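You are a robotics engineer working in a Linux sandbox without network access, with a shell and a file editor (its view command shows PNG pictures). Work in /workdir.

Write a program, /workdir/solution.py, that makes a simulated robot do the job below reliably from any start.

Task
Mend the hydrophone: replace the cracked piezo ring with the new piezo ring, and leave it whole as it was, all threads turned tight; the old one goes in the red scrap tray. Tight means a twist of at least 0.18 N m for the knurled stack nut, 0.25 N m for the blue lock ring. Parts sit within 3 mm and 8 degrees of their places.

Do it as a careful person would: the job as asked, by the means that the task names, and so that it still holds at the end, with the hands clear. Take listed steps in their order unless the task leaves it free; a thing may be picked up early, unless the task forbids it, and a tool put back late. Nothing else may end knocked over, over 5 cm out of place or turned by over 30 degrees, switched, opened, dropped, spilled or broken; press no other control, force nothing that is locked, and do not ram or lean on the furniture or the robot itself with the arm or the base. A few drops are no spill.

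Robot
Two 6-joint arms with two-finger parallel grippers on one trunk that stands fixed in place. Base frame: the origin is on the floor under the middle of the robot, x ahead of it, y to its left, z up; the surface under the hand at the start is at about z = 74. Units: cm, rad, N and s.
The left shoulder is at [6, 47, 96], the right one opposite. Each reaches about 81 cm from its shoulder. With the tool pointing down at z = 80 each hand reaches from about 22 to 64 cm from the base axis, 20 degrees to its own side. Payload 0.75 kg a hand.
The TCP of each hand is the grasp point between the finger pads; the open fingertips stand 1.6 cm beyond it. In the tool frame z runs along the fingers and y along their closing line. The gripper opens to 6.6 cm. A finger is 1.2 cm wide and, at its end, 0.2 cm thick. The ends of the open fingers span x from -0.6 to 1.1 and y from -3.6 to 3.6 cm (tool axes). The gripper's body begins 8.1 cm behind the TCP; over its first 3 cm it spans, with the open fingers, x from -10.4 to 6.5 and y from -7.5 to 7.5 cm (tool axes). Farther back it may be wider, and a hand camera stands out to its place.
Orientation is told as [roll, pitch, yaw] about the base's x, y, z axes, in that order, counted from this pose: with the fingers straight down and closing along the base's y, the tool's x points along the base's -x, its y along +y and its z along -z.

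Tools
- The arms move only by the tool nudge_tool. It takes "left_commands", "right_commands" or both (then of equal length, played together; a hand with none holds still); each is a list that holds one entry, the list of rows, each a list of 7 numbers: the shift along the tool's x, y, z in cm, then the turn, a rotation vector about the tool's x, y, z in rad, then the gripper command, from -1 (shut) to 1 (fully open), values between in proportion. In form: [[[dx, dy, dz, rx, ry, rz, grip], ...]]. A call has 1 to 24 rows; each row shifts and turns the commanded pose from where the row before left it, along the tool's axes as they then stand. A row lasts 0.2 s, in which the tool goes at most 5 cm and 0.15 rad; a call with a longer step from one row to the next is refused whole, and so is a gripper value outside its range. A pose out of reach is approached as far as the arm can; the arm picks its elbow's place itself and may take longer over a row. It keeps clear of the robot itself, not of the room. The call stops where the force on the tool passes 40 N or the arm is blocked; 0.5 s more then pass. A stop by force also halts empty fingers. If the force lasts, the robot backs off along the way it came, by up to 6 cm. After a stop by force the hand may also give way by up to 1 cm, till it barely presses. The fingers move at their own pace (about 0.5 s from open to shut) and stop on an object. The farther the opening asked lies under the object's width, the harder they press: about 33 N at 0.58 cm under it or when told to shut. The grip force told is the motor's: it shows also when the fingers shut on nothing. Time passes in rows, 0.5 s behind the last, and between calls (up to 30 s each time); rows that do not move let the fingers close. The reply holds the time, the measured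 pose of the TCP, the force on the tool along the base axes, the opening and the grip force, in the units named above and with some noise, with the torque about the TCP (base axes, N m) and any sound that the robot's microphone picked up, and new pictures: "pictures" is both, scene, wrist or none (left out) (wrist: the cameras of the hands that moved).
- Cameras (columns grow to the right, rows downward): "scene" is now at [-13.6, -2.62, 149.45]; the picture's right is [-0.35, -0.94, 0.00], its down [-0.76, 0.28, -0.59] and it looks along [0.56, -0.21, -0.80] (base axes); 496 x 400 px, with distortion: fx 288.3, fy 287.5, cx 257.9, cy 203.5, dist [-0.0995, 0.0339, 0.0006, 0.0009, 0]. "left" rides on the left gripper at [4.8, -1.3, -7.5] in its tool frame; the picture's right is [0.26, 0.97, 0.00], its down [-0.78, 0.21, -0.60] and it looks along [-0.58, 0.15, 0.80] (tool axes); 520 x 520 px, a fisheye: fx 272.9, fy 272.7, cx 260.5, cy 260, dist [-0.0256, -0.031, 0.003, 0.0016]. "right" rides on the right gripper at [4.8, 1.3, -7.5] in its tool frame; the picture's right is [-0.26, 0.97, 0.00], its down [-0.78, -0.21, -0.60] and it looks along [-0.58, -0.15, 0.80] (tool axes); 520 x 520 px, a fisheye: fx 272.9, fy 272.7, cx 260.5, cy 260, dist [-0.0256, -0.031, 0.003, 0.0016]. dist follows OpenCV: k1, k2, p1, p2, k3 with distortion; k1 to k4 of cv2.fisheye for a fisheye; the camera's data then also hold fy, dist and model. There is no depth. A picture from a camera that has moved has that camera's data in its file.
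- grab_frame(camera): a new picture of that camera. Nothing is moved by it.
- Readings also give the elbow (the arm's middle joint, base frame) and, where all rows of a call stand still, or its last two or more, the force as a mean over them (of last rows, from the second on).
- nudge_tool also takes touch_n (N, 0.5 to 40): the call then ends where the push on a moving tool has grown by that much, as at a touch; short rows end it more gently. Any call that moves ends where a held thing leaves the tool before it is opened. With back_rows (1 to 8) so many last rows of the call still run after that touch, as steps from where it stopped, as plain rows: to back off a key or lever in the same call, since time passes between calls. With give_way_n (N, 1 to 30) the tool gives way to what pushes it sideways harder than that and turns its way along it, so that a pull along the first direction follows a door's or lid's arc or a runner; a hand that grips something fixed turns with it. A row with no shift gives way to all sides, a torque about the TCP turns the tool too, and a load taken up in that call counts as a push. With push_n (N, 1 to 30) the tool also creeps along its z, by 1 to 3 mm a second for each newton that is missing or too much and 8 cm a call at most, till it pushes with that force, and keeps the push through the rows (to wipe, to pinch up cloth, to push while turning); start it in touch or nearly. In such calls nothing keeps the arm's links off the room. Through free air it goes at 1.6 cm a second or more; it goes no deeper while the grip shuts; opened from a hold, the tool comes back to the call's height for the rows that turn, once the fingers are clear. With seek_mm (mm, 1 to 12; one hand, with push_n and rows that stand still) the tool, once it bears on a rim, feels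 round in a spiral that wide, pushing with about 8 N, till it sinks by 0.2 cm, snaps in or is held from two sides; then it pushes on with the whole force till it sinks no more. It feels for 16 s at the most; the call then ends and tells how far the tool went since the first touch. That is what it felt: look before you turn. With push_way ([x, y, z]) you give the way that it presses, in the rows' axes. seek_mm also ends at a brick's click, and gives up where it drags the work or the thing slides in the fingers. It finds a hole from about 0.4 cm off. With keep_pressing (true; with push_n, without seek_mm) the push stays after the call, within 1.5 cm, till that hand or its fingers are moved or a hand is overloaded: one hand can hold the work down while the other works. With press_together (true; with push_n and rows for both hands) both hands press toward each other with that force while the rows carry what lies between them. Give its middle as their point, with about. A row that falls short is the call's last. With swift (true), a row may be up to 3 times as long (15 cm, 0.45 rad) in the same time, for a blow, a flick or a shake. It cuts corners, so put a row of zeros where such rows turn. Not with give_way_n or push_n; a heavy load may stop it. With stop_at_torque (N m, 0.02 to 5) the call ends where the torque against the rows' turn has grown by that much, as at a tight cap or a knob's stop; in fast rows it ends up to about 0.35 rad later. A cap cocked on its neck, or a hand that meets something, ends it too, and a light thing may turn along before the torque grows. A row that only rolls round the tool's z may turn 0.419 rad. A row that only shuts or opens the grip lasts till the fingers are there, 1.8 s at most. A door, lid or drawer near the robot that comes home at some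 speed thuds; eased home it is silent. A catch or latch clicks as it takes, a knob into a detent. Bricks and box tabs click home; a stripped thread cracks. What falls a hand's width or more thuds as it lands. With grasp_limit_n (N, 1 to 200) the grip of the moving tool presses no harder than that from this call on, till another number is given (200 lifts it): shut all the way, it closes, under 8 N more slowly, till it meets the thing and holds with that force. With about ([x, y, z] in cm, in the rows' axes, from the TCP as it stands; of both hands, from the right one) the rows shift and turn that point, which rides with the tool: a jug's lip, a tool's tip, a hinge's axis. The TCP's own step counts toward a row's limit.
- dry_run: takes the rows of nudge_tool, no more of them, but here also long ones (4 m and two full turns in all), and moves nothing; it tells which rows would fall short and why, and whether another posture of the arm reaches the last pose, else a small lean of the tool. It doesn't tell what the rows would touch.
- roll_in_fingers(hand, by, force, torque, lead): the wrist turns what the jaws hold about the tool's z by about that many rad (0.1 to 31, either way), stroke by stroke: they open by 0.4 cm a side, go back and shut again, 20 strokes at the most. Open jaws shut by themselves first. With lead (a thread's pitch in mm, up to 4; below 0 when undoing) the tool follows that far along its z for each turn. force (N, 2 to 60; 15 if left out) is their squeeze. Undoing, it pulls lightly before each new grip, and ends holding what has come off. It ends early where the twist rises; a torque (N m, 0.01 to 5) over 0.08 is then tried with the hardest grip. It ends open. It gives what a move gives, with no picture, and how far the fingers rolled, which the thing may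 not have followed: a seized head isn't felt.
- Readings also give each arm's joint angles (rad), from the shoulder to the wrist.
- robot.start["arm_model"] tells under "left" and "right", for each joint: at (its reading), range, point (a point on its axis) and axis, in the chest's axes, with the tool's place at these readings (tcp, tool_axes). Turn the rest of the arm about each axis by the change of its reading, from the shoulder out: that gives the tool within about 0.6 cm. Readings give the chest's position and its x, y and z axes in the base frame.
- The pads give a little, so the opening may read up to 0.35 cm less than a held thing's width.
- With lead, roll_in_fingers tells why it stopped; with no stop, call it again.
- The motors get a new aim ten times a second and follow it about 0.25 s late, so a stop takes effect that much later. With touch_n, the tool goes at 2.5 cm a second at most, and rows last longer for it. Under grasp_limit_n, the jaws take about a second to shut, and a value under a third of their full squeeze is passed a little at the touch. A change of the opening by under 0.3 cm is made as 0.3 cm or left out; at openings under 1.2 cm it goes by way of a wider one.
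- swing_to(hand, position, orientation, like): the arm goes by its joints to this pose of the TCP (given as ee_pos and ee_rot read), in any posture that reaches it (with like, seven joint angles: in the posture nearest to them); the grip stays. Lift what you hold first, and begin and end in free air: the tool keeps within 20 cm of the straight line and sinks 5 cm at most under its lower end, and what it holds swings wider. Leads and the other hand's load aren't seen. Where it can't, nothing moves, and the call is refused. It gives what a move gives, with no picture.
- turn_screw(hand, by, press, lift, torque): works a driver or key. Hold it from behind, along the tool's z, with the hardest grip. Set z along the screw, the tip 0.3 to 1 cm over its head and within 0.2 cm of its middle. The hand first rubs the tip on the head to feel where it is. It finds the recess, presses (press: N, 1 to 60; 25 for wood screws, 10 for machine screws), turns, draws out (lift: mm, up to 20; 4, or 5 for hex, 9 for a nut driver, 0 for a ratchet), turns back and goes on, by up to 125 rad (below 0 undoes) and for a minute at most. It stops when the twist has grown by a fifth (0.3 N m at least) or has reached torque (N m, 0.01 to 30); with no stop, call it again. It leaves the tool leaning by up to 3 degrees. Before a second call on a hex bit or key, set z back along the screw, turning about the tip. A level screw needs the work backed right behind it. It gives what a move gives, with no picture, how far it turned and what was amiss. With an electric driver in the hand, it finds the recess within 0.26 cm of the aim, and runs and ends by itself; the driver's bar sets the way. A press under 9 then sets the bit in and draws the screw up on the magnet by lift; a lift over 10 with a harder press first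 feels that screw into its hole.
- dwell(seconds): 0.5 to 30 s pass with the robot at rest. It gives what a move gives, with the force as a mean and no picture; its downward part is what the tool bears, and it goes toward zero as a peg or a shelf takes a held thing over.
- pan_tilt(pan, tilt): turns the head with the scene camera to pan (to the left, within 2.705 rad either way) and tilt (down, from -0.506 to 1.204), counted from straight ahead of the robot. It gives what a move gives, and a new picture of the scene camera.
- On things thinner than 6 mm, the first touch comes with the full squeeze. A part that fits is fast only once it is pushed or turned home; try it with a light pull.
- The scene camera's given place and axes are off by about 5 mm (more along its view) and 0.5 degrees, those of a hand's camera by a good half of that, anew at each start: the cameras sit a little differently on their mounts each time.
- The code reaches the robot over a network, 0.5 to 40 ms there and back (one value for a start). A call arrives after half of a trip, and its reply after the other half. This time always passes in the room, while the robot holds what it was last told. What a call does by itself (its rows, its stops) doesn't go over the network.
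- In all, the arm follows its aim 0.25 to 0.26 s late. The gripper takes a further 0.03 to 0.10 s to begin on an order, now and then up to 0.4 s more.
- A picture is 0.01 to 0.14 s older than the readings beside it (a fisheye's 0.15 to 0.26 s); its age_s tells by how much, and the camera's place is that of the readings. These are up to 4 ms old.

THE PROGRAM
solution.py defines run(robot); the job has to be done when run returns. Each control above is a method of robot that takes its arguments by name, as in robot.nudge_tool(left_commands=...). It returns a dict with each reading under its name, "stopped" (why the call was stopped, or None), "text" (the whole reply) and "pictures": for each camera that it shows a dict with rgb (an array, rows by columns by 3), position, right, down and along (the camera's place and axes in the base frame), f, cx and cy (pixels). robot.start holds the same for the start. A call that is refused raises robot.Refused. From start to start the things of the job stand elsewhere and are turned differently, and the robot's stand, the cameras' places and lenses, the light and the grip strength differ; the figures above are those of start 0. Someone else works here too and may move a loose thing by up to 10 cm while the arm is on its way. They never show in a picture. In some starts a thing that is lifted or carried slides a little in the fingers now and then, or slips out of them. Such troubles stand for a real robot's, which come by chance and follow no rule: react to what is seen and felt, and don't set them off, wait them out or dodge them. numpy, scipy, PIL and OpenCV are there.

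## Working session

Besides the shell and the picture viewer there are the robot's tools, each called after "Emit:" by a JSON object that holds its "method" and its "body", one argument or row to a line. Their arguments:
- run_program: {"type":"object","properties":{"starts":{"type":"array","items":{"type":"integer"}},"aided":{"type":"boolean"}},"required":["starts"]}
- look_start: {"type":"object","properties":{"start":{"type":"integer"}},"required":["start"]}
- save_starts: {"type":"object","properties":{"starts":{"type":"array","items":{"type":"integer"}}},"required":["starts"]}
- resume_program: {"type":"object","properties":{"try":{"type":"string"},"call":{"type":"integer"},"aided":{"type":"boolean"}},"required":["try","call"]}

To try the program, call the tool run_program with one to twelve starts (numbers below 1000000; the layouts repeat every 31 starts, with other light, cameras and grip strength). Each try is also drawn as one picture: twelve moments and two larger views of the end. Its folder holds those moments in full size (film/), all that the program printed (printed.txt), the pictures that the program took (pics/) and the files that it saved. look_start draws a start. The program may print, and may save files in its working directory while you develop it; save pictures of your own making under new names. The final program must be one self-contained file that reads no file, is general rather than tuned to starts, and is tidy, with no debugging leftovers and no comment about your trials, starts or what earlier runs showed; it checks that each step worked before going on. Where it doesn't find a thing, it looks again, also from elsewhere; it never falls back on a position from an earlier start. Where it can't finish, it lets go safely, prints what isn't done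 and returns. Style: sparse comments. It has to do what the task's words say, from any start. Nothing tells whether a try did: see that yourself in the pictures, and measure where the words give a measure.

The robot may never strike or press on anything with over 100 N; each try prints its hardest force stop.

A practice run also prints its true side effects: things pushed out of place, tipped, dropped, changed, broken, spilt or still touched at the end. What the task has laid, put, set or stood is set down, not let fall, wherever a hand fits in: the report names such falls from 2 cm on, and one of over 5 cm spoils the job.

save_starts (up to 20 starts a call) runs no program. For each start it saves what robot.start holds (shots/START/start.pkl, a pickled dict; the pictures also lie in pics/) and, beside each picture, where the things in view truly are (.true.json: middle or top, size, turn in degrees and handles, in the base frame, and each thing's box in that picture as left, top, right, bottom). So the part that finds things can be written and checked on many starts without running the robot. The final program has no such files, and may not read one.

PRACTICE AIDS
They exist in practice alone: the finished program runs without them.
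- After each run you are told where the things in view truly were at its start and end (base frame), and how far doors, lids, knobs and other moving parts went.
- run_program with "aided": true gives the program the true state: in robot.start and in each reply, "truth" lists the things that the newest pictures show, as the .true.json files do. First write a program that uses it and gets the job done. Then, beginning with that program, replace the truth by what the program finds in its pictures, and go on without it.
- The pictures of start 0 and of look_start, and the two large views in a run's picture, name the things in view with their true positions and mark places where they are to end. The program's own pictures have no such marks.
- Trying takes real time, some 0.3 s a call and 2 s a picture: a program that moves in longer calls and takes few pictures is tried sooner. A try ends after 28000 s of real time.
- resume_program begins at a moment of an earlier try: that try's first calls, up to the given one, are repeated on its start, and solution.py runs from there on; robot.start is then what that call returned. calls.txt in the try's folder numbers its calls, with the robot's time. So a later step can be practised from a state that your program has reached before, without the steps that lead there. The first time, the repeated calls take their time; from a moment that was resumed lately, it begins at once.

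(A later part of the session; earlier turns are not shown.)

```bash
cd /workdir && cat src/n_main.py dev/mock.py
```

```text
class Job(Assembly):
    """The steps in their order, each tried again if it fails."""

    def __init__(self, robot):
        super().__init__(robot)
        self.parts, self.cracked = self.stack[:], None
        self.undone = ['the new piezo ring is not fitted', 'the hydrophone is not closed and tight',
                       'the cracked ring is not in the scrap tray']

    def set_up(self):
        self.unhold()
        self.lying = []
        self.find_all()
        self.choose_station()
        self.bring_to_station()
        self.stage(self.new)
        self.hold()

    def free_hands(self):
        """Lay down what is carried and lift the hands clear; gives a part that has slipped out, and where."""
        arm, part = self.held or (None, None)
        place = arm and arm.p
        if part and part not in self.stack and arm.width > part.width - 0.6:
            if gap(arm.p, self.foot) < 1.5 and not self.comes_up(1.3):
                self.stack.append(part)
                part.askew = not part.thread
            else:
                arm.shift(arm.p + max(0.5, CRUISE - arm.p[2] - part.hang @ arm.R[2]) * UP, step=1.)
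                self.park(part) if arm is self.worker else self.lay(part.foot, arm.R)
            part = None
        self.held = None
        for arm in self.arms:
            if not (self.holding and arm is self.holder):
                arm.relax()
                arm.open(min(OPENING, max(arm.opening, arm.width + 1.7)))
                self.rise(arm)
        return part, place

    def recover(self):
        """Empty the hands, let the hydrophone stand up straight, and find what has been dropped."""
        part, place = self.free_hands()
        if self.holding:
            self.holder.open(3.3)
            if not self.pinch():
                self.unhold()
        if part and gap(place, self.foot) < 2 and part.seat:
            part.askew = True
            if not self.see_top(part):
                self.lose(part, place)
            elif part not in self.stack:
                self.stack.append(part)
        elif part:
            self.lose(part, place)
        for part in self.lying:
            if part.foot is None:
                self.seek(part, part.lost)

    def attempt(self, step, *arguments):
        for tries_left in range(4, -1, -1):
            try:
                if tries_left < 4:
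                    self.recover()
                return step(*arguments)
            except Trouble as trouble:
                if not tries_left:
                    raise
                print(f'Trying again: {trouble}.')

    def open_up(self):
        for part in self.parts[:-3:-1]:
            self.attempt(self.take_off, part)
        self.cracked = self.attempt(self.find_cracked)
        self.new.seat = self.cracked.seat
        for part in self.stack[self.stack.index(self.cracked):][::-1]:
            self.attempt(self.take_off, part)

    def close_up(self):
        self.attempt(self.put_on, self.new)
        self.undone.pop(0)
        for part in self.parts[self.parts.index(self.cracked) + 1:]:
            self.attempt(self.put_on, part)
        self.undone.pop(0)

    def clear_away(self):
        self.attempt(self.unhold)
        self.attempt(self.scrap, self.cracked)
        self.undone.pop(0)
        self.attempt(self.put_back)

    def withdraw(self):
        for step in (self.free_hands, self.unhold, *(partial(self.go_home, arm) for arm in self.arms)):
            try:
                step()
            except Trouble as trouble:
                print(f'While letting go: {trouble}.')


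def run(robot):
    job = Job(robot)
    try:
        job.attempt(job.set_up)
        job.open_up()
        job.close_up()
        job.clear_away()
    except Trouble as trouble:
        print(f'Stopped: {trouble}.')
    job.withdraw()
    print('Not done: ' + '; '.join(job.undone) + '.' if job.undone else 'The hydrophone is mended.')
"""Kinematic stand-in for the simulator: checks planning, reach, code paths and hand clearances."""
from lib import *
import lib, time, traceback
G = lib.__dict__
NAMES = [p.name for p in hydrophone()]
class Refused(Exception): pass
class Thing:
    def __init__(s, part, foot=None): s.name, s.shape, s.h, s.w, s.seat, s.thread, s.r = part.name, part.shape, part.height, part.width, part.seat, part.thread, part.radius; s.foot, s.u, s.fast = foot, 0., True
class World:
    Refused = Refused
    def __init__(s, S, body, gland, ring, tray, seed, drops=0., moves=0.):
        s.S, s.rng, s.drops, s.moves = S, np.random.default_rng(seed), drops, moves
        s.body, s.gland, s.tray = at(body, TABLE), gland, tray; s.home = s.body.copy()
        s.stack = [Thing(p) for p in hydrophone()]; s.new = Thing(piezo('new piezo ring', None), at(ring, TABLE)); s.lying = [s.new]
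        s.cracked = s.stack[2 * (seed % 2)]; s.t = 0.; s.n = 0; s.notes = {}; s.touch = 0
        s.K = {a: Kinematics(S, a) for a in ('left', 'right')}; s.q = {a: joints(s.K[a], S, a) for a in s.K}
        s.cmd = {a: readpose(S, a) for a in s.K}; s.w = {a: 6.6 for a in s.K}; s.held = {a: None for a in s.K}; s.F = {a: 0. for a in s.K}; s.T = dict(s.F)
        s.mat = find_mat(View(S['pictures']['scene'])) or Mat(24, -36, 20); s.start = s.reply(None, {c: S['pictures'][c] for c in S['pictures']}); s.start['arm_model'] = S['arm_model']
    def note(s, key, v): s.notes[key] = min(s.notes.get(key, (9, 0)), (round(float(v), 2), s.n))
    def pad(s, a): return s.K[a].forward(s.q[a])
    def reply(s, stopped, pics=None):
        r = {'t': s.t, 'stopped': stopped, 'text': '', 'pictures': pics or {}, 'chest axes': s.S['chest axes'], 'chest position': s.S['chest position']}
        for a, K in s.K.items():
            p, R = s.pad(a); full = np.zeros(7); full[K.used] = s.q[a]
            r.update({a + '_ee_pos': p - R @ PAD, a + '_ee_rot': Rotation.from_matrix(R @ DOWN.T).as_euler('xyz'), a + '_joint angles': full, a + '_grip_width': s.w[a], a + '_wrist_force': [0, 0, s.F[a]], a + '_ft_torque': [0, 0, s.T[a]]})
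        return r
    def foot(s, x): return s.body + (x.seat + (x.u * x.thread.pitch if x.thread is NUT_THREAD else 0)) * UP if x in s.stack else x.foot
    def pan_tilt(s, **k): s.t += 2; return s.reply(None, {'scene': s.S['pictures']['scene']})
    def shut(s, a):
        p, R = s.pad(a); top = s.stack[-1] if s.stack else None
        if gap(p, s.body + 3.3 * heading(s.gland)) < 1.1 and p[2] < 76.5: s.held[a], s.w[a] = 'gland', 1.5; return
        if top and top.shape is CAGE and gap(p, s.body) < 1 and 78 < p[2] < 80.3: s.held[a], s.w[a] = 'ring', 5.6; s.rel = s.body - p; return
        for x in s.lying + s.stack[-1:]:
            f = s.foot(x)
            if gap(p, f) < .8 and f[2] - .1 < p[2] < f[2] + x.h:
                s.held[a], s.w[a], x.hang, x.foot = x, x.w, (f - p) @ R, f
                if x in s.lying: s.lying.remove(x)
                elif not x.thread is NUT_THREAD: s.stack.remove(x); x.fast = x.shape is CAP or (x.thread and x.u < x.thread.turns)
                if not x.thread and x.shape is not CAP or f[2] < 75: x.fast = False
                return
        s.w[a] = 0.
    def level(s): return (s.stack[-1].seat + s.stack[-1].h) if s.stack else 5.5
    def release(s, a, fall=False):
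        x, s.held[a] = s.held[a], None
        if not isinstance(x, Thing) or x in s.stack: return
        if gap(x.foot, s.body) < .4:
            x.seat = 4.8 if x.h > 2 else s.level(); s.stack.append(x)
            if x.thread and not x.fast: x.u = x.thread.turns
        else:
            if not fall: s.note('fall', -(x.foot[2] - TABLE))
            x.foot = at(x.foot + (s.rng.normal(0, 2.5, 3) if fall else 0), TABLE + .4 * (clearance(at(x.foot, TABLE)[None], 0, [tray_block(s.tray)]) <= 0)); s.lying.append(x)
            if gap(x.foot, s.body) < 3 + x.r: x.foot = s.body + (3.1 + x.r) * unit(x.foot - s.body) * [1, 1, 0]
    def nudge_tool(s, pictures=None, stop_at_torque=None, swift=False, grasp_limit_n=None, **k):
        (key, (rows,)), = k.items(); a = key.split('_')[0]; o = 'left' if a == 'right' else 'right'; stopped = None; s.n += 1; t0 = s.t
        assert 1 <= len(rows) <= 24
        for row in rows:
            assert norm(row[:3]) <= (15 if swift else 5) and norm(row[3:6]) <= (.45 if swift else .15), row
            s.t += .2; want = (row[6] + 1) * 3.3
            if want < .1 and s.held[a] is None and s.w[a] > 0: s.shut(a)
            elif want > s.w[a] or s.held[a] is None: s.release(a); s.w[a] = want
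            P, R = s.cmd[a]; P, R = P + R @ row[:3], R @ rotation(row[3:6]); s.cmd[a] = P, R
            p0, R0 = s.pad(a); p = P + R @ PAD - [0, 0, 0.3]; x = s.held[a]; dyaw = rotvec(R @ R0.T)[2]; z = p[2]; s.T[a] = -.1 * np.sign(dyaw) if abs(dyaw) > .005 else s.T[a]
            th = s.stack[-1] if x == 'ring' and s.held[o] == 'gland' else x if isinstance(x, Thing) and x.thread is NUT_THREAD else None
            if th is not None and th not in s.stack and gap(th.foot, s.body) < .4 and th.foot[2] < TABLE + 10.8 and dyaw < -.05: th.seat, th.u = s.level(), th.thread.turns - .001; s.stack.append(th)
            if th in s.stack:
                th.u += dyaw / TURN; p[2] = p0[2]; th.fast = True
                if th.u < 0: s.T[a] = .1 - th.u * TURN * 2; stopped = 'torque' if stop_at_torque and dyaw < 0 else None
                if th.u > th.thread.turns:
                    th.u, th.fast = th.thread.turns, False
                    if th is x and z > p0[2] + .3: s.stack.remove(th); p[2] = z
            elif x == 'ring': p[2] = p0[2]; s.body = at(p + s.rel, TABLE); s.gland += dyaw; s.note('drag', clearance(np.array([s.body + 3.6 * heading(s.gland), s.body]), np.array([.6, 2.6]), [tray_block(s.tray)] + [post(y.foot, y.r, 75) for y in s.lying]))
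            elif x == 'gland': p = p0
            elif x is not None:
                f = p + R @ x.hang; over = gap(f, s.body) < .5
                floor = TABLE + ((4.8 if x.h > 2 else s.level() + .6 * (x.thread is not None)) if over else .4 * (clearance(at(f, TABLE)[None], 0, [tray_block(s.tray)]) <= 0))
                if x.shape is CAP and over and f[2] < floor - 1.5: x.fast = True
                if x.fast and f[2] > floor + (1.2 if x.shape is CAP else 99): x.fast = False
                p[2] += floor - f[2] if f[2] < floor or x.fast else 0
            s.F[a] = 12 * (p[2] - z)
            q, miss = s.K[a].inverse(p, R, s.q[a]); s.q[a] = q
            if miss > .05 or s.K[a].room(q) < 0: s.note('reach', min(-miss, s.K[a].room(q)))
            c, r = hand_balls(p, R, s.w[a]); s.note('room', clearance(c, r, surroundings(s.mat, 62)))
            c2, r2 = hand_balls(*s.pad(o), s.w[o]); s.note('hands', (norm(c[:, None] - c2, axis=-1) - r[:, None] - r2).min())
            things = [post(y.foot, y.r, TABLE + y.h) for y in s.lying if gap(y.foot, p) > 1.2] + tray_walls(s.tray)
            top = s.stack[-1] if s.stack else None; whole = [post(s.body, 2.6, 78.8), post(s.body, 2.1 if top and top.h > 2 else 1.4, TABLE + (top.seat + top.h if top and top.h > 2 else 10.9))]
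            if gap(p, s.body) > 1 and not (p[2] < 80 and gap(p, s.body + 3.3 * heading(s.gland)) < 4): things += whole
            s.note('parts', clearance(c, r, things))
            if isinstance(x, Thing):
                x.foot = p + R @ x.hang
                if gap(x.foot, s.body) > 1: s.note('load', clearance((x.foot + (x.r - .6 * (x.shape is CAGE)) * UP)[None], x.r, things + hand_blocks(*s.pad(o), s.w[o])))
                if x not in s.stack and x.foot[2] > 77 and s.rng.random() < s.drops: s.release(a, True); s.w[a] = 0.; stopped = 'left the tool'
            elif x is None and s.rng.random() < s.moves:
                y = min(s.lying, key=lambda y: gap(y.foot, p), default=None)
                for _ in range(20 * (y is not None and 3 < gap(y.foot, p) < 15)):
                    f = y.foot + s.rng.uniform(4, 10) * heading(s.rng.uniform(0, 7))
                    if over_mat(s.mat, f, 2) and clearance(f[None], y.r, [tray_block(s.tray)] + body_blocks(s.body) + [post(z.foot, z.r, 80) for z in s.lying if z is not y]) > 1: y.foot = f; s.moves = 0; break
            if stopped: s.cmd[a] = p - R @ PAD, R; break
        s.t += .5; s.touch += (s.t - t0) * any(s.held.values())
        return s.reply(stopped, {a: s.S['pictures'][a]} if pictures else None)
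def install(W):
    def locate(view, shape, foot, side, rise=.4, tilt=0.):
        if shape is WHOLE: c = [W.body] if len(W.stack) == 7 else []
        elif shape.top == 4.8: c = [W.body]
        else: c = [W.foot(x) for x in W.lying + W.stack[-1:] + [h for h in W.held.values() if isinstance(h, Thing)] if x.shape == shape]
        c = [f for f in c if gap(f, foot) < 1.4 * side and abs(f[2] - foot[2]) < rise + .5 and view.sees(f + shape.top * UP + shape.rims[0][0] * np.array([heading(a) for a in range(12)])).mean() > .35]
        return Fit(c[0].copy(), UP, .8) if c else None
    G.update(locate=locate, fit_mount=lambda *a: 1, find_mat=lambda v: W.mat, find_cage=lambda v, m: W.body.copy(), find_gland=lambda v, f: W.gland % TURN,
             find_tray=lambda v, m: W.tray if v.sees(W.tray.middle[None])[0] else None,
             find_strays=lambda v, m, known, white: [at(x.foot, TABLE) for x in W.lying if v.sees(x.foot[None] + UP)[0] and clearance(np.linspace(x.foot + .8 * UP, v.p, 120), 0, known) > .5])
    def cracked(j):
        try: ORIG(j)
        except Trouble as t:
            if 'alike' not in str(t): raise
        return j.stack[W.stack.index(W.cracked)]
    Assembly.find_cracked = cracked
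ORIG = Assembly.find_cracked
def layout(s):
    d = {t['name']: t for f in sorted(glob.glob(f'/workdir/shots/{s}/pics/*.true.json')) for t in (lambda T: T if isinstance(T, list) else T.get('things', T))(json.load(open(f))) if 'centre' in t}
    if 'red scrap tray' not in d: d['red scrap tray'] = {'centre': {3: (52, -3), 11: (50, -14)}[s % 31], 'yaw': 0}
    return d['yellow guard cage']['centre'], rad(d['hydrophone body']['yaw'] + 90), d['piezo ring']['centre'], Tray(at(d['red scrap tray']['centre'], TABLE), rad(d['red scrap tray']['yaw']))
def shuffled(seed):
    r = np.random.default_rng(seed); S = start(seed % 20); mat = find_mat(View(S['pictures']['scene']))
    while True:
        f = lambda a, b, m: np.array([r.uniform(a, b), r.uniform(mat.right + m, mat.left - m), TABLE])
        body, ring, tray = f(36, 54, 8), f(31, 63, 2), Tray(f(35, 59, 7), r.uniform(-.5, .5))
        if clearance(body[None], 0, [tray_block(tray)]) > 5 and clearance(ring[None], 0, [tray_block(tray)]) > 4.5 and gap(body, ring) > 9 and abs(body[1]) < 23: return S, body, r.uniform(-1.3, 1.5), ring, tray
def one(s, drops=0., moves=0., loud=False):
    S, *L = (start(s), *layout(s)) if s < 100 else shuffled(s)
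    W = World(S, *L, s, drops, moves); install(W); out = []; G['print'] = lambda *a: out.append(' '.join(map(str, a))); t0 = time.time()
    try: G['run'](W)
    except Exception: out.append(traceback.format_exc()[-900:])
    ok = len(W.stack) == 7 and W.new in W.stack and W.cracked in W.lying and clearance(at(W.cracked.foot, TABLE)[None], 0, [tray_block(W.tray)]) <= 0 and all(x.u < -.005 for x in W.stack if x.thread)
    print(s, 'OK ' if ok else 'BAD', 't=%.0f n=%d cpu %.0f' % (W.t, W.n, time.time() - t0), 'back %.1f' % gap(W.body, W.home), {k: v for k, v in W.notes.items() if v[0] < {'fall': -.6, 'hands': .5, 'reach': 0}.get(k, .1)}, *[o for o in out if 'mended' not in o], flush=True)
    return W
if __name__ == '__main__':
    for s in eval(sys.argv[1]): one(s, *map(float, sys.argv[2:]))
```

```bash
cd /workdir && cat src/b_view.py src/c_shape.py src/e_find.py src/f_calib.py
```

```text
# A finger's corners, and the lines along which it stands out against what lies behind it, for a shut gripper.
FINGER_HULL = np.array([(1.05, 0, 1.6), (-0.1, 0, 1.6), (1.05, 0.25, 1.6), (2.6, 0, -4.4), (2.6, 1.8, -4.4),
                        (-1.5, 0, -6.5), (-1.5, 2.5, -6.5), (3.5, 0.1, -5.2), (3.5, 3.5, -5.2), (3.0, 0.1, -6.8),
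                        (3.0, 3.5, -6.8)]) - PAD
FINGER_LINES = np.array([[(0.925, 0.33, 1.37), (1.533, 1.61, -1.62)], [(0.15, 0, 1.6), (0.635, 0, 1.6)],
                         [(-1.41, 0.36, -2.08), (-0.17, 0.02, 1.37)]]) - PAD


class View:
    """A picture with its lens and its pose in the base frame."""

    def __init__(self, picture):
        self.rgb = picture['rgb']
        self.image = cv2.GaussianBlur(self.rgb.astype(np.float32), (0, 0), 0.7)
        self.p = np.array(picture['position'], float)
        axes = np.array([picture['right'], picture['down'], picture['along']], float).T
        self.R = Rotation.from_matrix(axes).as_matrix()
        self.f = np.array([picture['f'], picture.get('fy', picture['f'])])
        self.c = np.array([picture['cx'], picture['cy']])
        self.k = np.array(picture['dist'], float)
        self.fisheye = picture.get('model') == 'fisheye'
        self.hand = None

    def pixels(self, X):
        k = self.k
        if self.fisheye:
            r = np.hypot(X[..., 0], X[..., 1]) + 1e-12
            t = np.arctan2(r, X[..., 2])
            s = np.minimum(t * t, 1.5)
            d = t * (1 + s * (k[0] + s * (k[1] + s * (k[2] + s * k[3]))))
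            return X[..., :2] * (d / r)[..., None] * self.f + self.c
        depth = np.maximum(X[..., 2], 1e-3)
        x, y = X[..., 0] / depth, X[..., 1] / depth
        s = np.minimum(x * x + y * y, 2.)
        g = 1 + s * (k[0] + s * (k[1] + s * k[4]))
        return np.stack([x * g + 2 * k[2] * x * y + k[3] * (s + 2 * x * x),
                         y * g + k[2] * (s + 2 * y * y) + 2 * k[3] * x * y], -1) * self.f + self.c

    def project(self, X):
        return self.pixels((np.asarray(X, float) - self.p) @ self.R)

    def sample(self, image, uv):
        uv = np.asarray(uv, np.float32)
        flat = uv.reshape(-1, 2)
        n = len(flat)
        flat = np.vstack([flat, np.zeros((-n % 256 + 256, 2), np.float32)]).reshape(-1, 256, 2)
        out = cv2.remap(image, flat, None, cv2.INTER_LINEAR, borderMode=cv2.BORDER_REPLICATE)
        return out.reshape(-1, *image.shape[2:])[:n].reshape(*uv.shape[:-1], *image.shape[2:])

    def sees(self, X, margin=0.12):
        """Which points lie in the picture and clear of the camera's own fingers."""
        uv = self.project(X)
        size = np.array(self.rgb.shape[1::-1])
        seen = ((uv > 3) & (uv < size - 4)).all(-1)
        if self.fisheye:
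            seen &= norm(uv - self.c, axis=-1) < 0.52 * size[0]
        if self.hand is None:
            return seen
        p, R, width = self.hand
        eye, local = (self.p - p) @ R, (X - p) @ R
        for side in (-1, 1):
            corners = np.array([[x + margin * sx, side * (width / 2 + y + margin * sy), z + margin]
                                for x, y, z in FINGER_HULL for sx in (-1, 1) for sy in (-1, 1)])
            mask = np.zeros(self.rgb.shape[:2], np.uint8)
            cv2.fillConvexPoly(mask, cv2.convexHull(self.project(corners @ R.T + p).astype(np.int32)), 1)
            beyond = np.maximum(side * local[..., 1], side * eye[1]) > width / 2 - margin
            seen &= ~(beyond & (self.sample(mask, uv) > 0))
        return seen

    def normals(self, X, tangents):
        uv = self.project(X)
        t = unit(self.project(X + 0.01 * tangents) - uv)
        return uv, np.stack([t[:, 1], -t[:, 0]], -1)

    def edges(self, uv, normal, reach, colour=None):
        """Offset and strength of the best edge along each normal; colour asks for one kind of step."""
        t = np.arange(-reach - 1, reach + 1.01, 0.5)
        line = uv[:, None] + t[None, :, None] * normal[:, None]
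        along = np.stack([-normal[:, 1], normal[:, 0]], -1)[:, None]
        profile = sum(self.sample(self.image, line + s * along) for s in (-1, 0, 1)) / 3
        step = profile[:, 2:] - profile[:, :-2]
        g = norm(step, axis=-1) if colour is None else step @ colour
        t = t[2:-2]
        a, b, c = g[:, :-2], g[:, 1:-1], g[:, 2:]
        merit = np.where((b >= a) & (b >= c) & (b > 0), np.sqrt(np.abs(b)) / (1 + (t / reach) ** 2), 0)
        i, k = np.arange(len(uv)), merit.argmax(1)
        a, b, c = a[i, k], b[i, k], c[i, k]
        fine = np.clip(0.5 * (a - c) / np.minimum(a - 2 * b + c, -1e-6), -1, 1)
        return t[k] + 0.5 * fine, np.where(merit[i, k] > 0, b, 0)

    def rays(self, uv):
        m = (np.asarray(uv, float) - self.c) / self.f
        X = np.concatenate([m, np.ones_like(m[..., :1])], -1)
        if self.fisheye:
            d = np.hypot(m[..., 0], m[..., 1]) + 1e-12
            t = d
            for _ in range(10):
                t = np.minimum(d / np.polyval([*self.k[::-1], 1], np.minimum(t * t, 1.5)), 1.5)
            X[..., :2] *= (np.tan(t) / d)[..., None]
        else:
            for _ in range(10):
                X[..., :2] += m - (self.pixels(X) - self.c) / self.f
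        return unit(X) @ self.R.T

    def on_level(self, uv, z):
        ray = self.rays(uv)
        return self.p + ray * ((z - self.p[2]) / np.minimum(ray[..., 2], -1e-3))[..., None]


# A turned shape, heights from its foot: solids (radius, bore, bottom, top), rims (radius, height) and
# sides (radius, bottom, top).
Shape = namedtuple('Shape', 'solids rims sides top')
Fit = namedtuple('Fit', 'foot axis score')


def unhidden(shape, points, eye):
    """Which points the shape does not hide from the eye, all in the shape's own frame."""
    seen, ray = np.ones(len(points), bool), eye - points
    rise = np.where(np.abs(ray[:, 2]) < 1e-6, 1e-6, ray[:, 2])
    nearest = -(points[:, :2] * ray[:, :2]).sum(1) / ((ray[:, :2] ** 2).sum(1) + 1e-9)
    for r, bore, z0, z1 in shape.solids:
        ends = (np.array([[z0 + 0.02], [z1 - 0.02]]) - points[:, 2]) / rise
        enter, leave = np.maximum(ends.min(0), 0), np.minimum(ends.max(0), 1)
        first, closest, last = (norm(points[:, :2] + s[:, None] * ray[:, :2], axis=1)
                                for s in (enter, np.clip(nearest, enter, leave), leave))
        seen &= (leave <= enter) | (closest > r - 0.01) | (np.maximum(first, last) < bore)
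    return seen


def outline(shape, foot, axis, view):
    """Points and tangents of the edges that the view can see, in the shape's own frame."""
    Q = upright(axis)
    eye = (view.p - foot) @ Q
    points, tangents = [], []
    for r, z in shape.rims:
        a = np.linspace(0, 2 * np.pi, int(14 + 18 * r), endpoint=False)
        points.append(np.c_[r * np.cos(a), r * np.sin(a), np.full(len(a), z)])
        tangents.append(np.c_[-np.sin(a), np.cos(a), 0 * a])
    for r, z0, z1 in shape.sides:
        if gap(eye, (0, 0)) > 1.1 * r:
            z = np.linspace(z0, z1, int(4 + 3 * (z1 - z0)))[1:-1]
            for s in (-1, 1):
                a = bearing(eye) + s * np.arccos(r / gap(eye, (0, 0)))
                points.append(r * heading(a) + z[:, None] * UP)
                tangents.append(np.tile(s * UP, (len(z), 1)))
    points, tangents = np.vstack(points), np.vstack(tangents)
    seen = view.sees(points @ Q.T + foot) & unhidden(shape, points, eye)
    return points[seen], tangents[seen]


def edge_scorer(view, blur):
    """A function that tells how well sets of points lie on edges of the right direction."""
    smooth = cv2.GaussianBlur(view.image, (0, 0), blur)
    gx, gy = cv2.Sobel(smooth, cv2.CV_32F, 1, 0, scale=0.125), cv2.Sobel(smooth, cv2.CV_32F, 0, 1, scale=0.125)
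    tensor = np.dstack([(gx * gx).sum(2), (gx * gy).sum(2), (gy * gy).sum(2)])

    def score(points, normal):
        J, (nx, ny) = view.sample(tensor, view.project(points)), normal.T
        across = np.maximum(J[..., 0] * nx * nx + 2 * J[..., 1] * nx * ny + J[..., 2] * ny * ny, 0)
        total = J[..., 0] + J[..., 2] + 1e-6
        return ((across / total) ** 8 * np.sqrt(total) / (np.sqrt(total) + 12 / blur)).mean(-1)
    return score


def search(view, shape, foot, side, rise, tilt, count=10):
    """The likeliest poses on a grid: shifted by up to side and rise, then tilted about the top."""
    points, tangents = outline(shape, foot, UP, view)
    high = np.flatnonzero(points[:, 2] > (shape.top - 2 if tilt else -1))
    if len(high) < 12:
        return []
    top, normal = foot + shape.top * UP, view.normals(points + foot, tangents)[1]
    pixel = norm(top - view.p) / view.f[0]
    step = max(1.2 * pixel, side / 36)
    span = np.arange(-np.ceil(side / step), np.ceil(side / step) + 1) * step
    ray = (top - view.p) / max(view.p[2] - top[2], 0.3 * norm(top - view.p))
    depths = np.linspace(-rise, rise, 1 + 2 * int(np.ceil(rise / 0.4)))
    shifts = np.stack(np.meshgrid(span, span, [0.], indexing='ij'), -1) + depths[:, None] * ray
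    high, score = high[::1 + len(high) // 70], edge_scorer(view, 0.5 * step / pixel)
    merit = np.array([score(points[high] + foot + row[..., None, :], normal[high]) for row in shifts])
    merit -= 0.02 * (norm(shifts[..., :2], axis=-1) / side) ** 2
    peaks = merit == maximum_filter(merit, 3)
    span = np.linspace(-tilt, tilt, 1 + 2 * int(tilt / 0.015))
    axes = unit(np.array([[x, y, 1] for x in span for y in span]))
    leaning = np.array([(points - shape.top * UP) @ upright(axis).T for axis in axes])
    poses = []
    for shift in shifts[peaks][np.argsort(-merit[peaks])[:count]]:
        axis = axes[np.argmax(score(leaning + top + shift, normal))]
        poses.append((top + shift - shape.top * axis, axis))
    return poses


def refine(view, shape, foot, axis, spread, tilt):
    """Pull a pose onto the edges; spread (x, y, z) and tilt say how far it may be off."""
    middle = foot + shape.top * axis
    sigma = np.r_[spread, tilt, tilt] + 1e-5
    x, score = np.zeros(5), 0.

    def pose(x):
        a = unit(axis + [x[3], x[4], 0])
        return middle + x[:3] - shape.top * a, a

    for reach in (2, 2, 1.5, 1.5):
        f, a = pose(x)
        points, tangents = outline(shape, f, a, view)
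        if len(points) < 12:
            return Fit(f, a, 0.)
        Q = upright(a)
        uv, normal = view.normals(points @ Q.T + f, tangents @ Q.T)
        offset, strength = view.edges(uv, normal, reach)
        moved = [pose(x + d) for d in 1e-4 * np.eye(5)]
        J = np.array([((view.project(points @ upright(a).T + f) - uv) * normal).sum(1) for f, a in moved]).T / 1e-4
        step = np.zeros(5)
        for _ in range(5):
            w = strength ** 2 / (strength ** 2 + 60) / (1 + ((J @ step - offset) / (0.3 * reach)) ** 2)
            step = np.linalg.solve(J.T * w @ J + np.diag(sigma ** -2), J.T @ (w * offset) - x / sigma ** 2)
        x = x + step
        score = np.mean(np.exp(-((J @ step - offset) / 0.7) ** 2) * strength ** 2 / (strength ** 2 + 20))
    in_sight = len(points) / sum(14 + 18 * r for r, _ in shape.rims)
    return Fit(*pose(x), score * min(1, in_sight / 0.3))


def locate(view, shape, foot, side, rise=0.4, tilt=0.):
    """The best fit of a shape that stands about upright near foot, or None. Hops shake it off neighbouring edges."""
    def best(poses):
        fits = [refine(view, shape, *pose, [0.5, 0.5, 0.1 + rise / 2], 0.02 + tilt / 2) for pose in poses]
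        return max(fits, key=lambda fit: fit.score, default=Fit(foot, UP, 0.))

    fit = best(search(view, shape, foot, side, rise, tilt))
    for _ in range(4):
        ray = fit.foot + shape.top * fit.axis - view.p
        hops = [0.011 * norm(ray) * heading(a) + s * min(0.05 * norm(ray), rise) * unit(ray)
                for a in np.arange(6) * np.pi / 3 for s in (-1, 0, 1)]
        other = best([(fit.foot + hop, fit.axis) for hop in hops])
        if other.score < fit.score + 0.01:
            break
        fit = other
    return fit if fit.score > 0.35 else None


def standing(view, shape, fit, level, doubt=1.):
    """The foot of a fitted shape, slid along the line of sight to a known level unless that is further than doubt."""
    top = fit.foot + shape.top * fit.axis
    if abs(fit.foot[2] - level) < doubt:
        top = view.on_level(view.project(top), level + shape.top)
    return top - shape.top * UP


WHOLE = Shape([(2.6, 0, 0, 4.2), (2.83, 0, 4.2, 5.6), (2.1, 0, 5.6, 10.7), (1.75, 0, 10.7, 11.5),
               (2.117, 1.9, 10.7, 12.6)],
              [(2.117, 12.6), (1.898, 12.6), (1.75, 11.5), (2.83, 5.6), (2.83, 4.2)],
              [(2.117, 10.7, 12.6), (2.83, 4.2, 5.6)], 12.6)
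GLAND_LEVEL = 2.1
TRAY_HALF, TRAY_HEIGHT = (5.5, 4.25), 2.4
CELL = 0.25
BENCH = np.stack(np.mgrid[20:78:CELL, -56:46:CELL], -1)
Mat = namedtuple('Mat', 'front right left')
Tray = namedtuple('Tray', 'middle angle')


def from_above(view, z):
    """Log colours of the bench as the view shows it at a level, and the cells that it does see."""
    X = np.dstack([BENCH, np.full(BENCH.shape[:2], z)])
    return np.log(view.sample(view.image, view.project(X)) + 10), view.sees(X)


def mat_mask(colour, seen):
    r, g, b = np.moveaxis(colour, -1, 0)
    middle = seen & (b - r > 0.15) & (np.abs(BENCH - (42, -8)) < (12, 18)).all(-1)
    return (b - r > 0.3 * np.median(np.r_[(b - r)[middle], 0.5])) & (b - g > -0.02)


def find_mat(view):
    mask = mat_mask(*from_above(view, TABLE))
    x, y = BENCH[:, 0, 0], BENCH[0, :, 1]
    across = cv2.medianBlur((mask[(x > 31) & (x < 54)].mean(0) > 0.2).astype(np.uint8)[None], 13)[0]
    right, left = y[(across == 0) & (y < -8)].max(initial=y[0]), y[(across == 0) & (y > -8)].min(initial=y[-1])
    along = mask[:, (y > right) & (y < left)].mean(1)
    return Mat(x[(along < 0.4) & (x < 36)].max(initial=x[0]), right, left) if left - right > 30 else None


def over_mat(mat, xy, margin):
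    return (xy[..., 0] > mat.front + margin) & (xy[..., 1] > mat.right + margin) & (xy[..., 1] < mat.left - margin)


def largest_patch(mask, bridge):
    """Cells of the largest patch, with gaps of up to bridge closed."""
    joined = cv2.dilate(mask.astype(np.uint8), np.ones((int(bridge / CELL) | 1,) * 2, np.uint8))
    labels = cv2.connectedComponents(joined)[1] * mask
    return BENCH[labels == 1 + np.bincount(labels.ravel(), minlength=2)[1:].argmax()]


def find_cage(view, mat):
    """The hydrophone's foot, roughly, from the yellow of its cage."""
    colour, seen = from_above(view, TABLE + 10)
    r, g, b = np.moveaxis(colour, -1, 0)
    yellow = (g - b > 0.15) & (r - g > -0.12) & (r + b - 2 * g < -0.1) & (b < cv2.blur(b, (49, 49)) - 0.3)
    cells = largest_patch(seen & over_mat(mat, BENCH, -3) & (BENCH[..., 0] < 64) & yellow, 1.3)
    return at(cells.mean(0), TABLE) if len(cells) * CELL ** 2 > 4 else None


def find_tray(view, mat):
    colour, seen = from_above(view, TABLE + TRAY_HEIGHT / 2)
    r, g, b = np.moveaxis(colour, -1, 0)
    cells = largest_patch(seen & over_mat(mat, BENCH, -3.5) & (r - g > 0.15) & (r + b - 2 * g > 0.2), 0.8)
    if len(cells) < 100:
        return None
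    corners = cv2.boxPoints(cv2.minAreaRect(cells.astype(np.float32)))
    short, long = sorted(np.diff(corners[:3], axis=0), key=norm)
    return Tray(at(corners.mean(0), TABLE), bearing(long)) if 7.5 < norm(short) and 10 < norm(long) < 15 else None


def find_strays(view, mat, known, white):
    """Small things on the mat that the known blocks do not account for, the plainest first."""
    colour, seen = from_above(view, TABLE + 0.8)
    on_mat, inner = mat_mask(colour, seen), cv2.blur(colour, (5, 5))
    steps = np.round(2.4 / CELL * np.array([heading(a)[:2] for a in np.arange(12) * np.pi / 6])).astype(int)
    around = np.array([np.roll(colour, s, (0, 1)) for s in steps])
    merit = np.sort(inner.min(-1) - around.min(-1) if white else norm(around - inner, axis=-1), 0)[1]
    merit = cv2.GaussianBlur(np.maximum(merit, 0), (0, 0), 1.5)
    beside_mat = np.sum([np.roll(on_mat, s, (0, 1)) for s in steps], 0) > 1
    merit *= seen & beside_mat & over_mat(mat, BENCH, -3) & (BENCH[..., 0] < 72)
    peaks = (merit > (0.06 if white else 0.15)) & (merit == cv2.dilate(merit, np.ones((13, 13), np.uint8)))
    places = [at(xy, TABLE) for xy in BENCH[peaks][np.argsort(-merit[peaks])]]
    return [p for p in places if clearance(np.linspace(p + 0.8 * UP, view.p, 120), 0, known) > 0.5]


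def find_gland(views, foot):
    """The way that the black cable gland points, or None."""
    angles = np.arange(180) * np.pi / 90
    X = foot + GLAND_LEVEL * UP + np.array([[r * heading(a) for r in (3.3, 3.6, 3.9)] for a in angles])
    merit, count = np.zeros(180), np.zeros(180)
    for view in views:
        seen = (view.sees(X) & unhidden(WHOLE, (X - foot).reshape(-1, 3), view.p - foot).reshape(180, 3)).all(1)
        light = np.log(view.sample(view.image, view.project(X))[..., 2] + 10).mean(1)
        seen = seen & np.roll(seen, 8) & np.roll(seen, -8)
        merit += seen * (np.minimum(np.roll(light, 8), np.roll(light, -8)) - light)
        count += seen
    merit = np.convolve(np.tile(merit / np.maximum(count, 1), 3), np.hanning(11) / 5, 'same')[180:360]
    return angles[merit.argmax()] if merit.max() > 0.25 else None


MOUNT_SPREAD = np.array([0.35, 0.35, 0.35, 0.006, 0.006, 0.006])
OFFSET_SPREAD = rad([1, 1, 1, 3, 2, 4])


def fit_mount(arm, views):
    """Find where the camera really sits from the outline of the fingers, which is the same in all views."""
    view = copy(views[0])
    view.image = np.mean([v.image for v in views], 0)
    points, tangents = [], []
    for side in (-1, 1):
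        for (a, b), n in zip(FINGER_LINES, (10, 4, 10)):
            points.append((np.linspace(a, b, n) + [0, view.width / 2, 0]) * [1, side, 1])
            tangents.append(np.tile(unit(b - a) * [side, 1, side], (n, 1)))
    points, tangents = np.vstack(points), np.vstack(tangents)

    def seen(m):
        view.p, view.R = arm.eye + m[:3], arm.gaze @ rotation(m[3:])
        return view.normals(points, tangents)

    normal = seen(np.zeros(6))[1]
    light = np.log(view.image.mean(2) + 15)
    shifts = np.mgrid[-16:17, -16:17, -8:9].reshape(3, -1).T * [0.08, 0.06, 0.14]
    uv = view.project(points - shifts[:, None])
    contrast = np.tanh(3 * (view.sample(light, uv + 2 * normal) - view.sample(light, uv - 2 * normal))).mean(1)
    m = np.r_[shifts[np.argmax(contrast - 0.05 * (shifts ** 2).sum(1))], 0, 0, 0]
    uv, normal = seen(m)
    for reach in (3, 2, 2):
        offset, strength = view.edges(uv, normal, reach, np.ones(3) / 3)
        found, way = uv + offset[:, None] * normal, normal * (strength > 4)[:, None]
        fit = least_squares(lambda m: np.r_[((seen(m)[0] - found) * way).sum(1) / 0.4, m / MOUNT_SPREAD], m,
                            loss='soft_l1')
        m = fit.x
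        uv, normal = seen(m)
    arm.eye, arm.gaze = view.p, view.R
    return np.mean((np.abs(fit.fun[:-6]) < 1.5) & (strength > 4))


def fit_joints(arm):
    """Joint offsets from arm.sights: groups of (motors, point in the camera's frame), each of the cage's top."""
    def tops(offset):
        for group in arm.sights:
            poses = [arm.kin.forward(motors + offset) for motors, _ in group]
            points = np.array([point for _, point in group])
            seen = np.array([p + R @ (arm.eye + arm.gaze @ point) for (p, R), point in zip(poses, points)])
            rays = unit(np.array([R @ arm.gaze @ point for (_, R), point in zip(poses, points)]))
            yield seen, rays, norm(points, axis=1)

    def misfit(x):
        out = [x[:6] / OFFSET_SPREAD]
        for (seen, rays, distance), xy in zip(tops(x[:6]), x[6:].reshape(-1, 2)):
            e = seen - at(xy, TABLE + WHOLE.top)
            out.append(((e - 0.75 * (e * rays).sum(1, keepdims=True) * rays) / (0.003 * distance[:, None])).ravel())
        return np.concatenate(out)

    x = np.r_[arm.offset, np.ravel([np.median(seen, 0)[:2] for seen, _, _ in tops(arm.offset)])]
    for loss in ('linear', 'cauchy'):
        x = least_squares(misfit, x, loss=loss, f_scale=2, x_scale=np.r_[OFFSET_SPREAD, np.ones(len(x) - 6)]).x
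    arm.offset = x[:6]
    return at(x[-2:], TABLE), norm(misfit(x)[6:].reshape(-1, 3), axis=1)[-len(arm.sights[-1]):]
```

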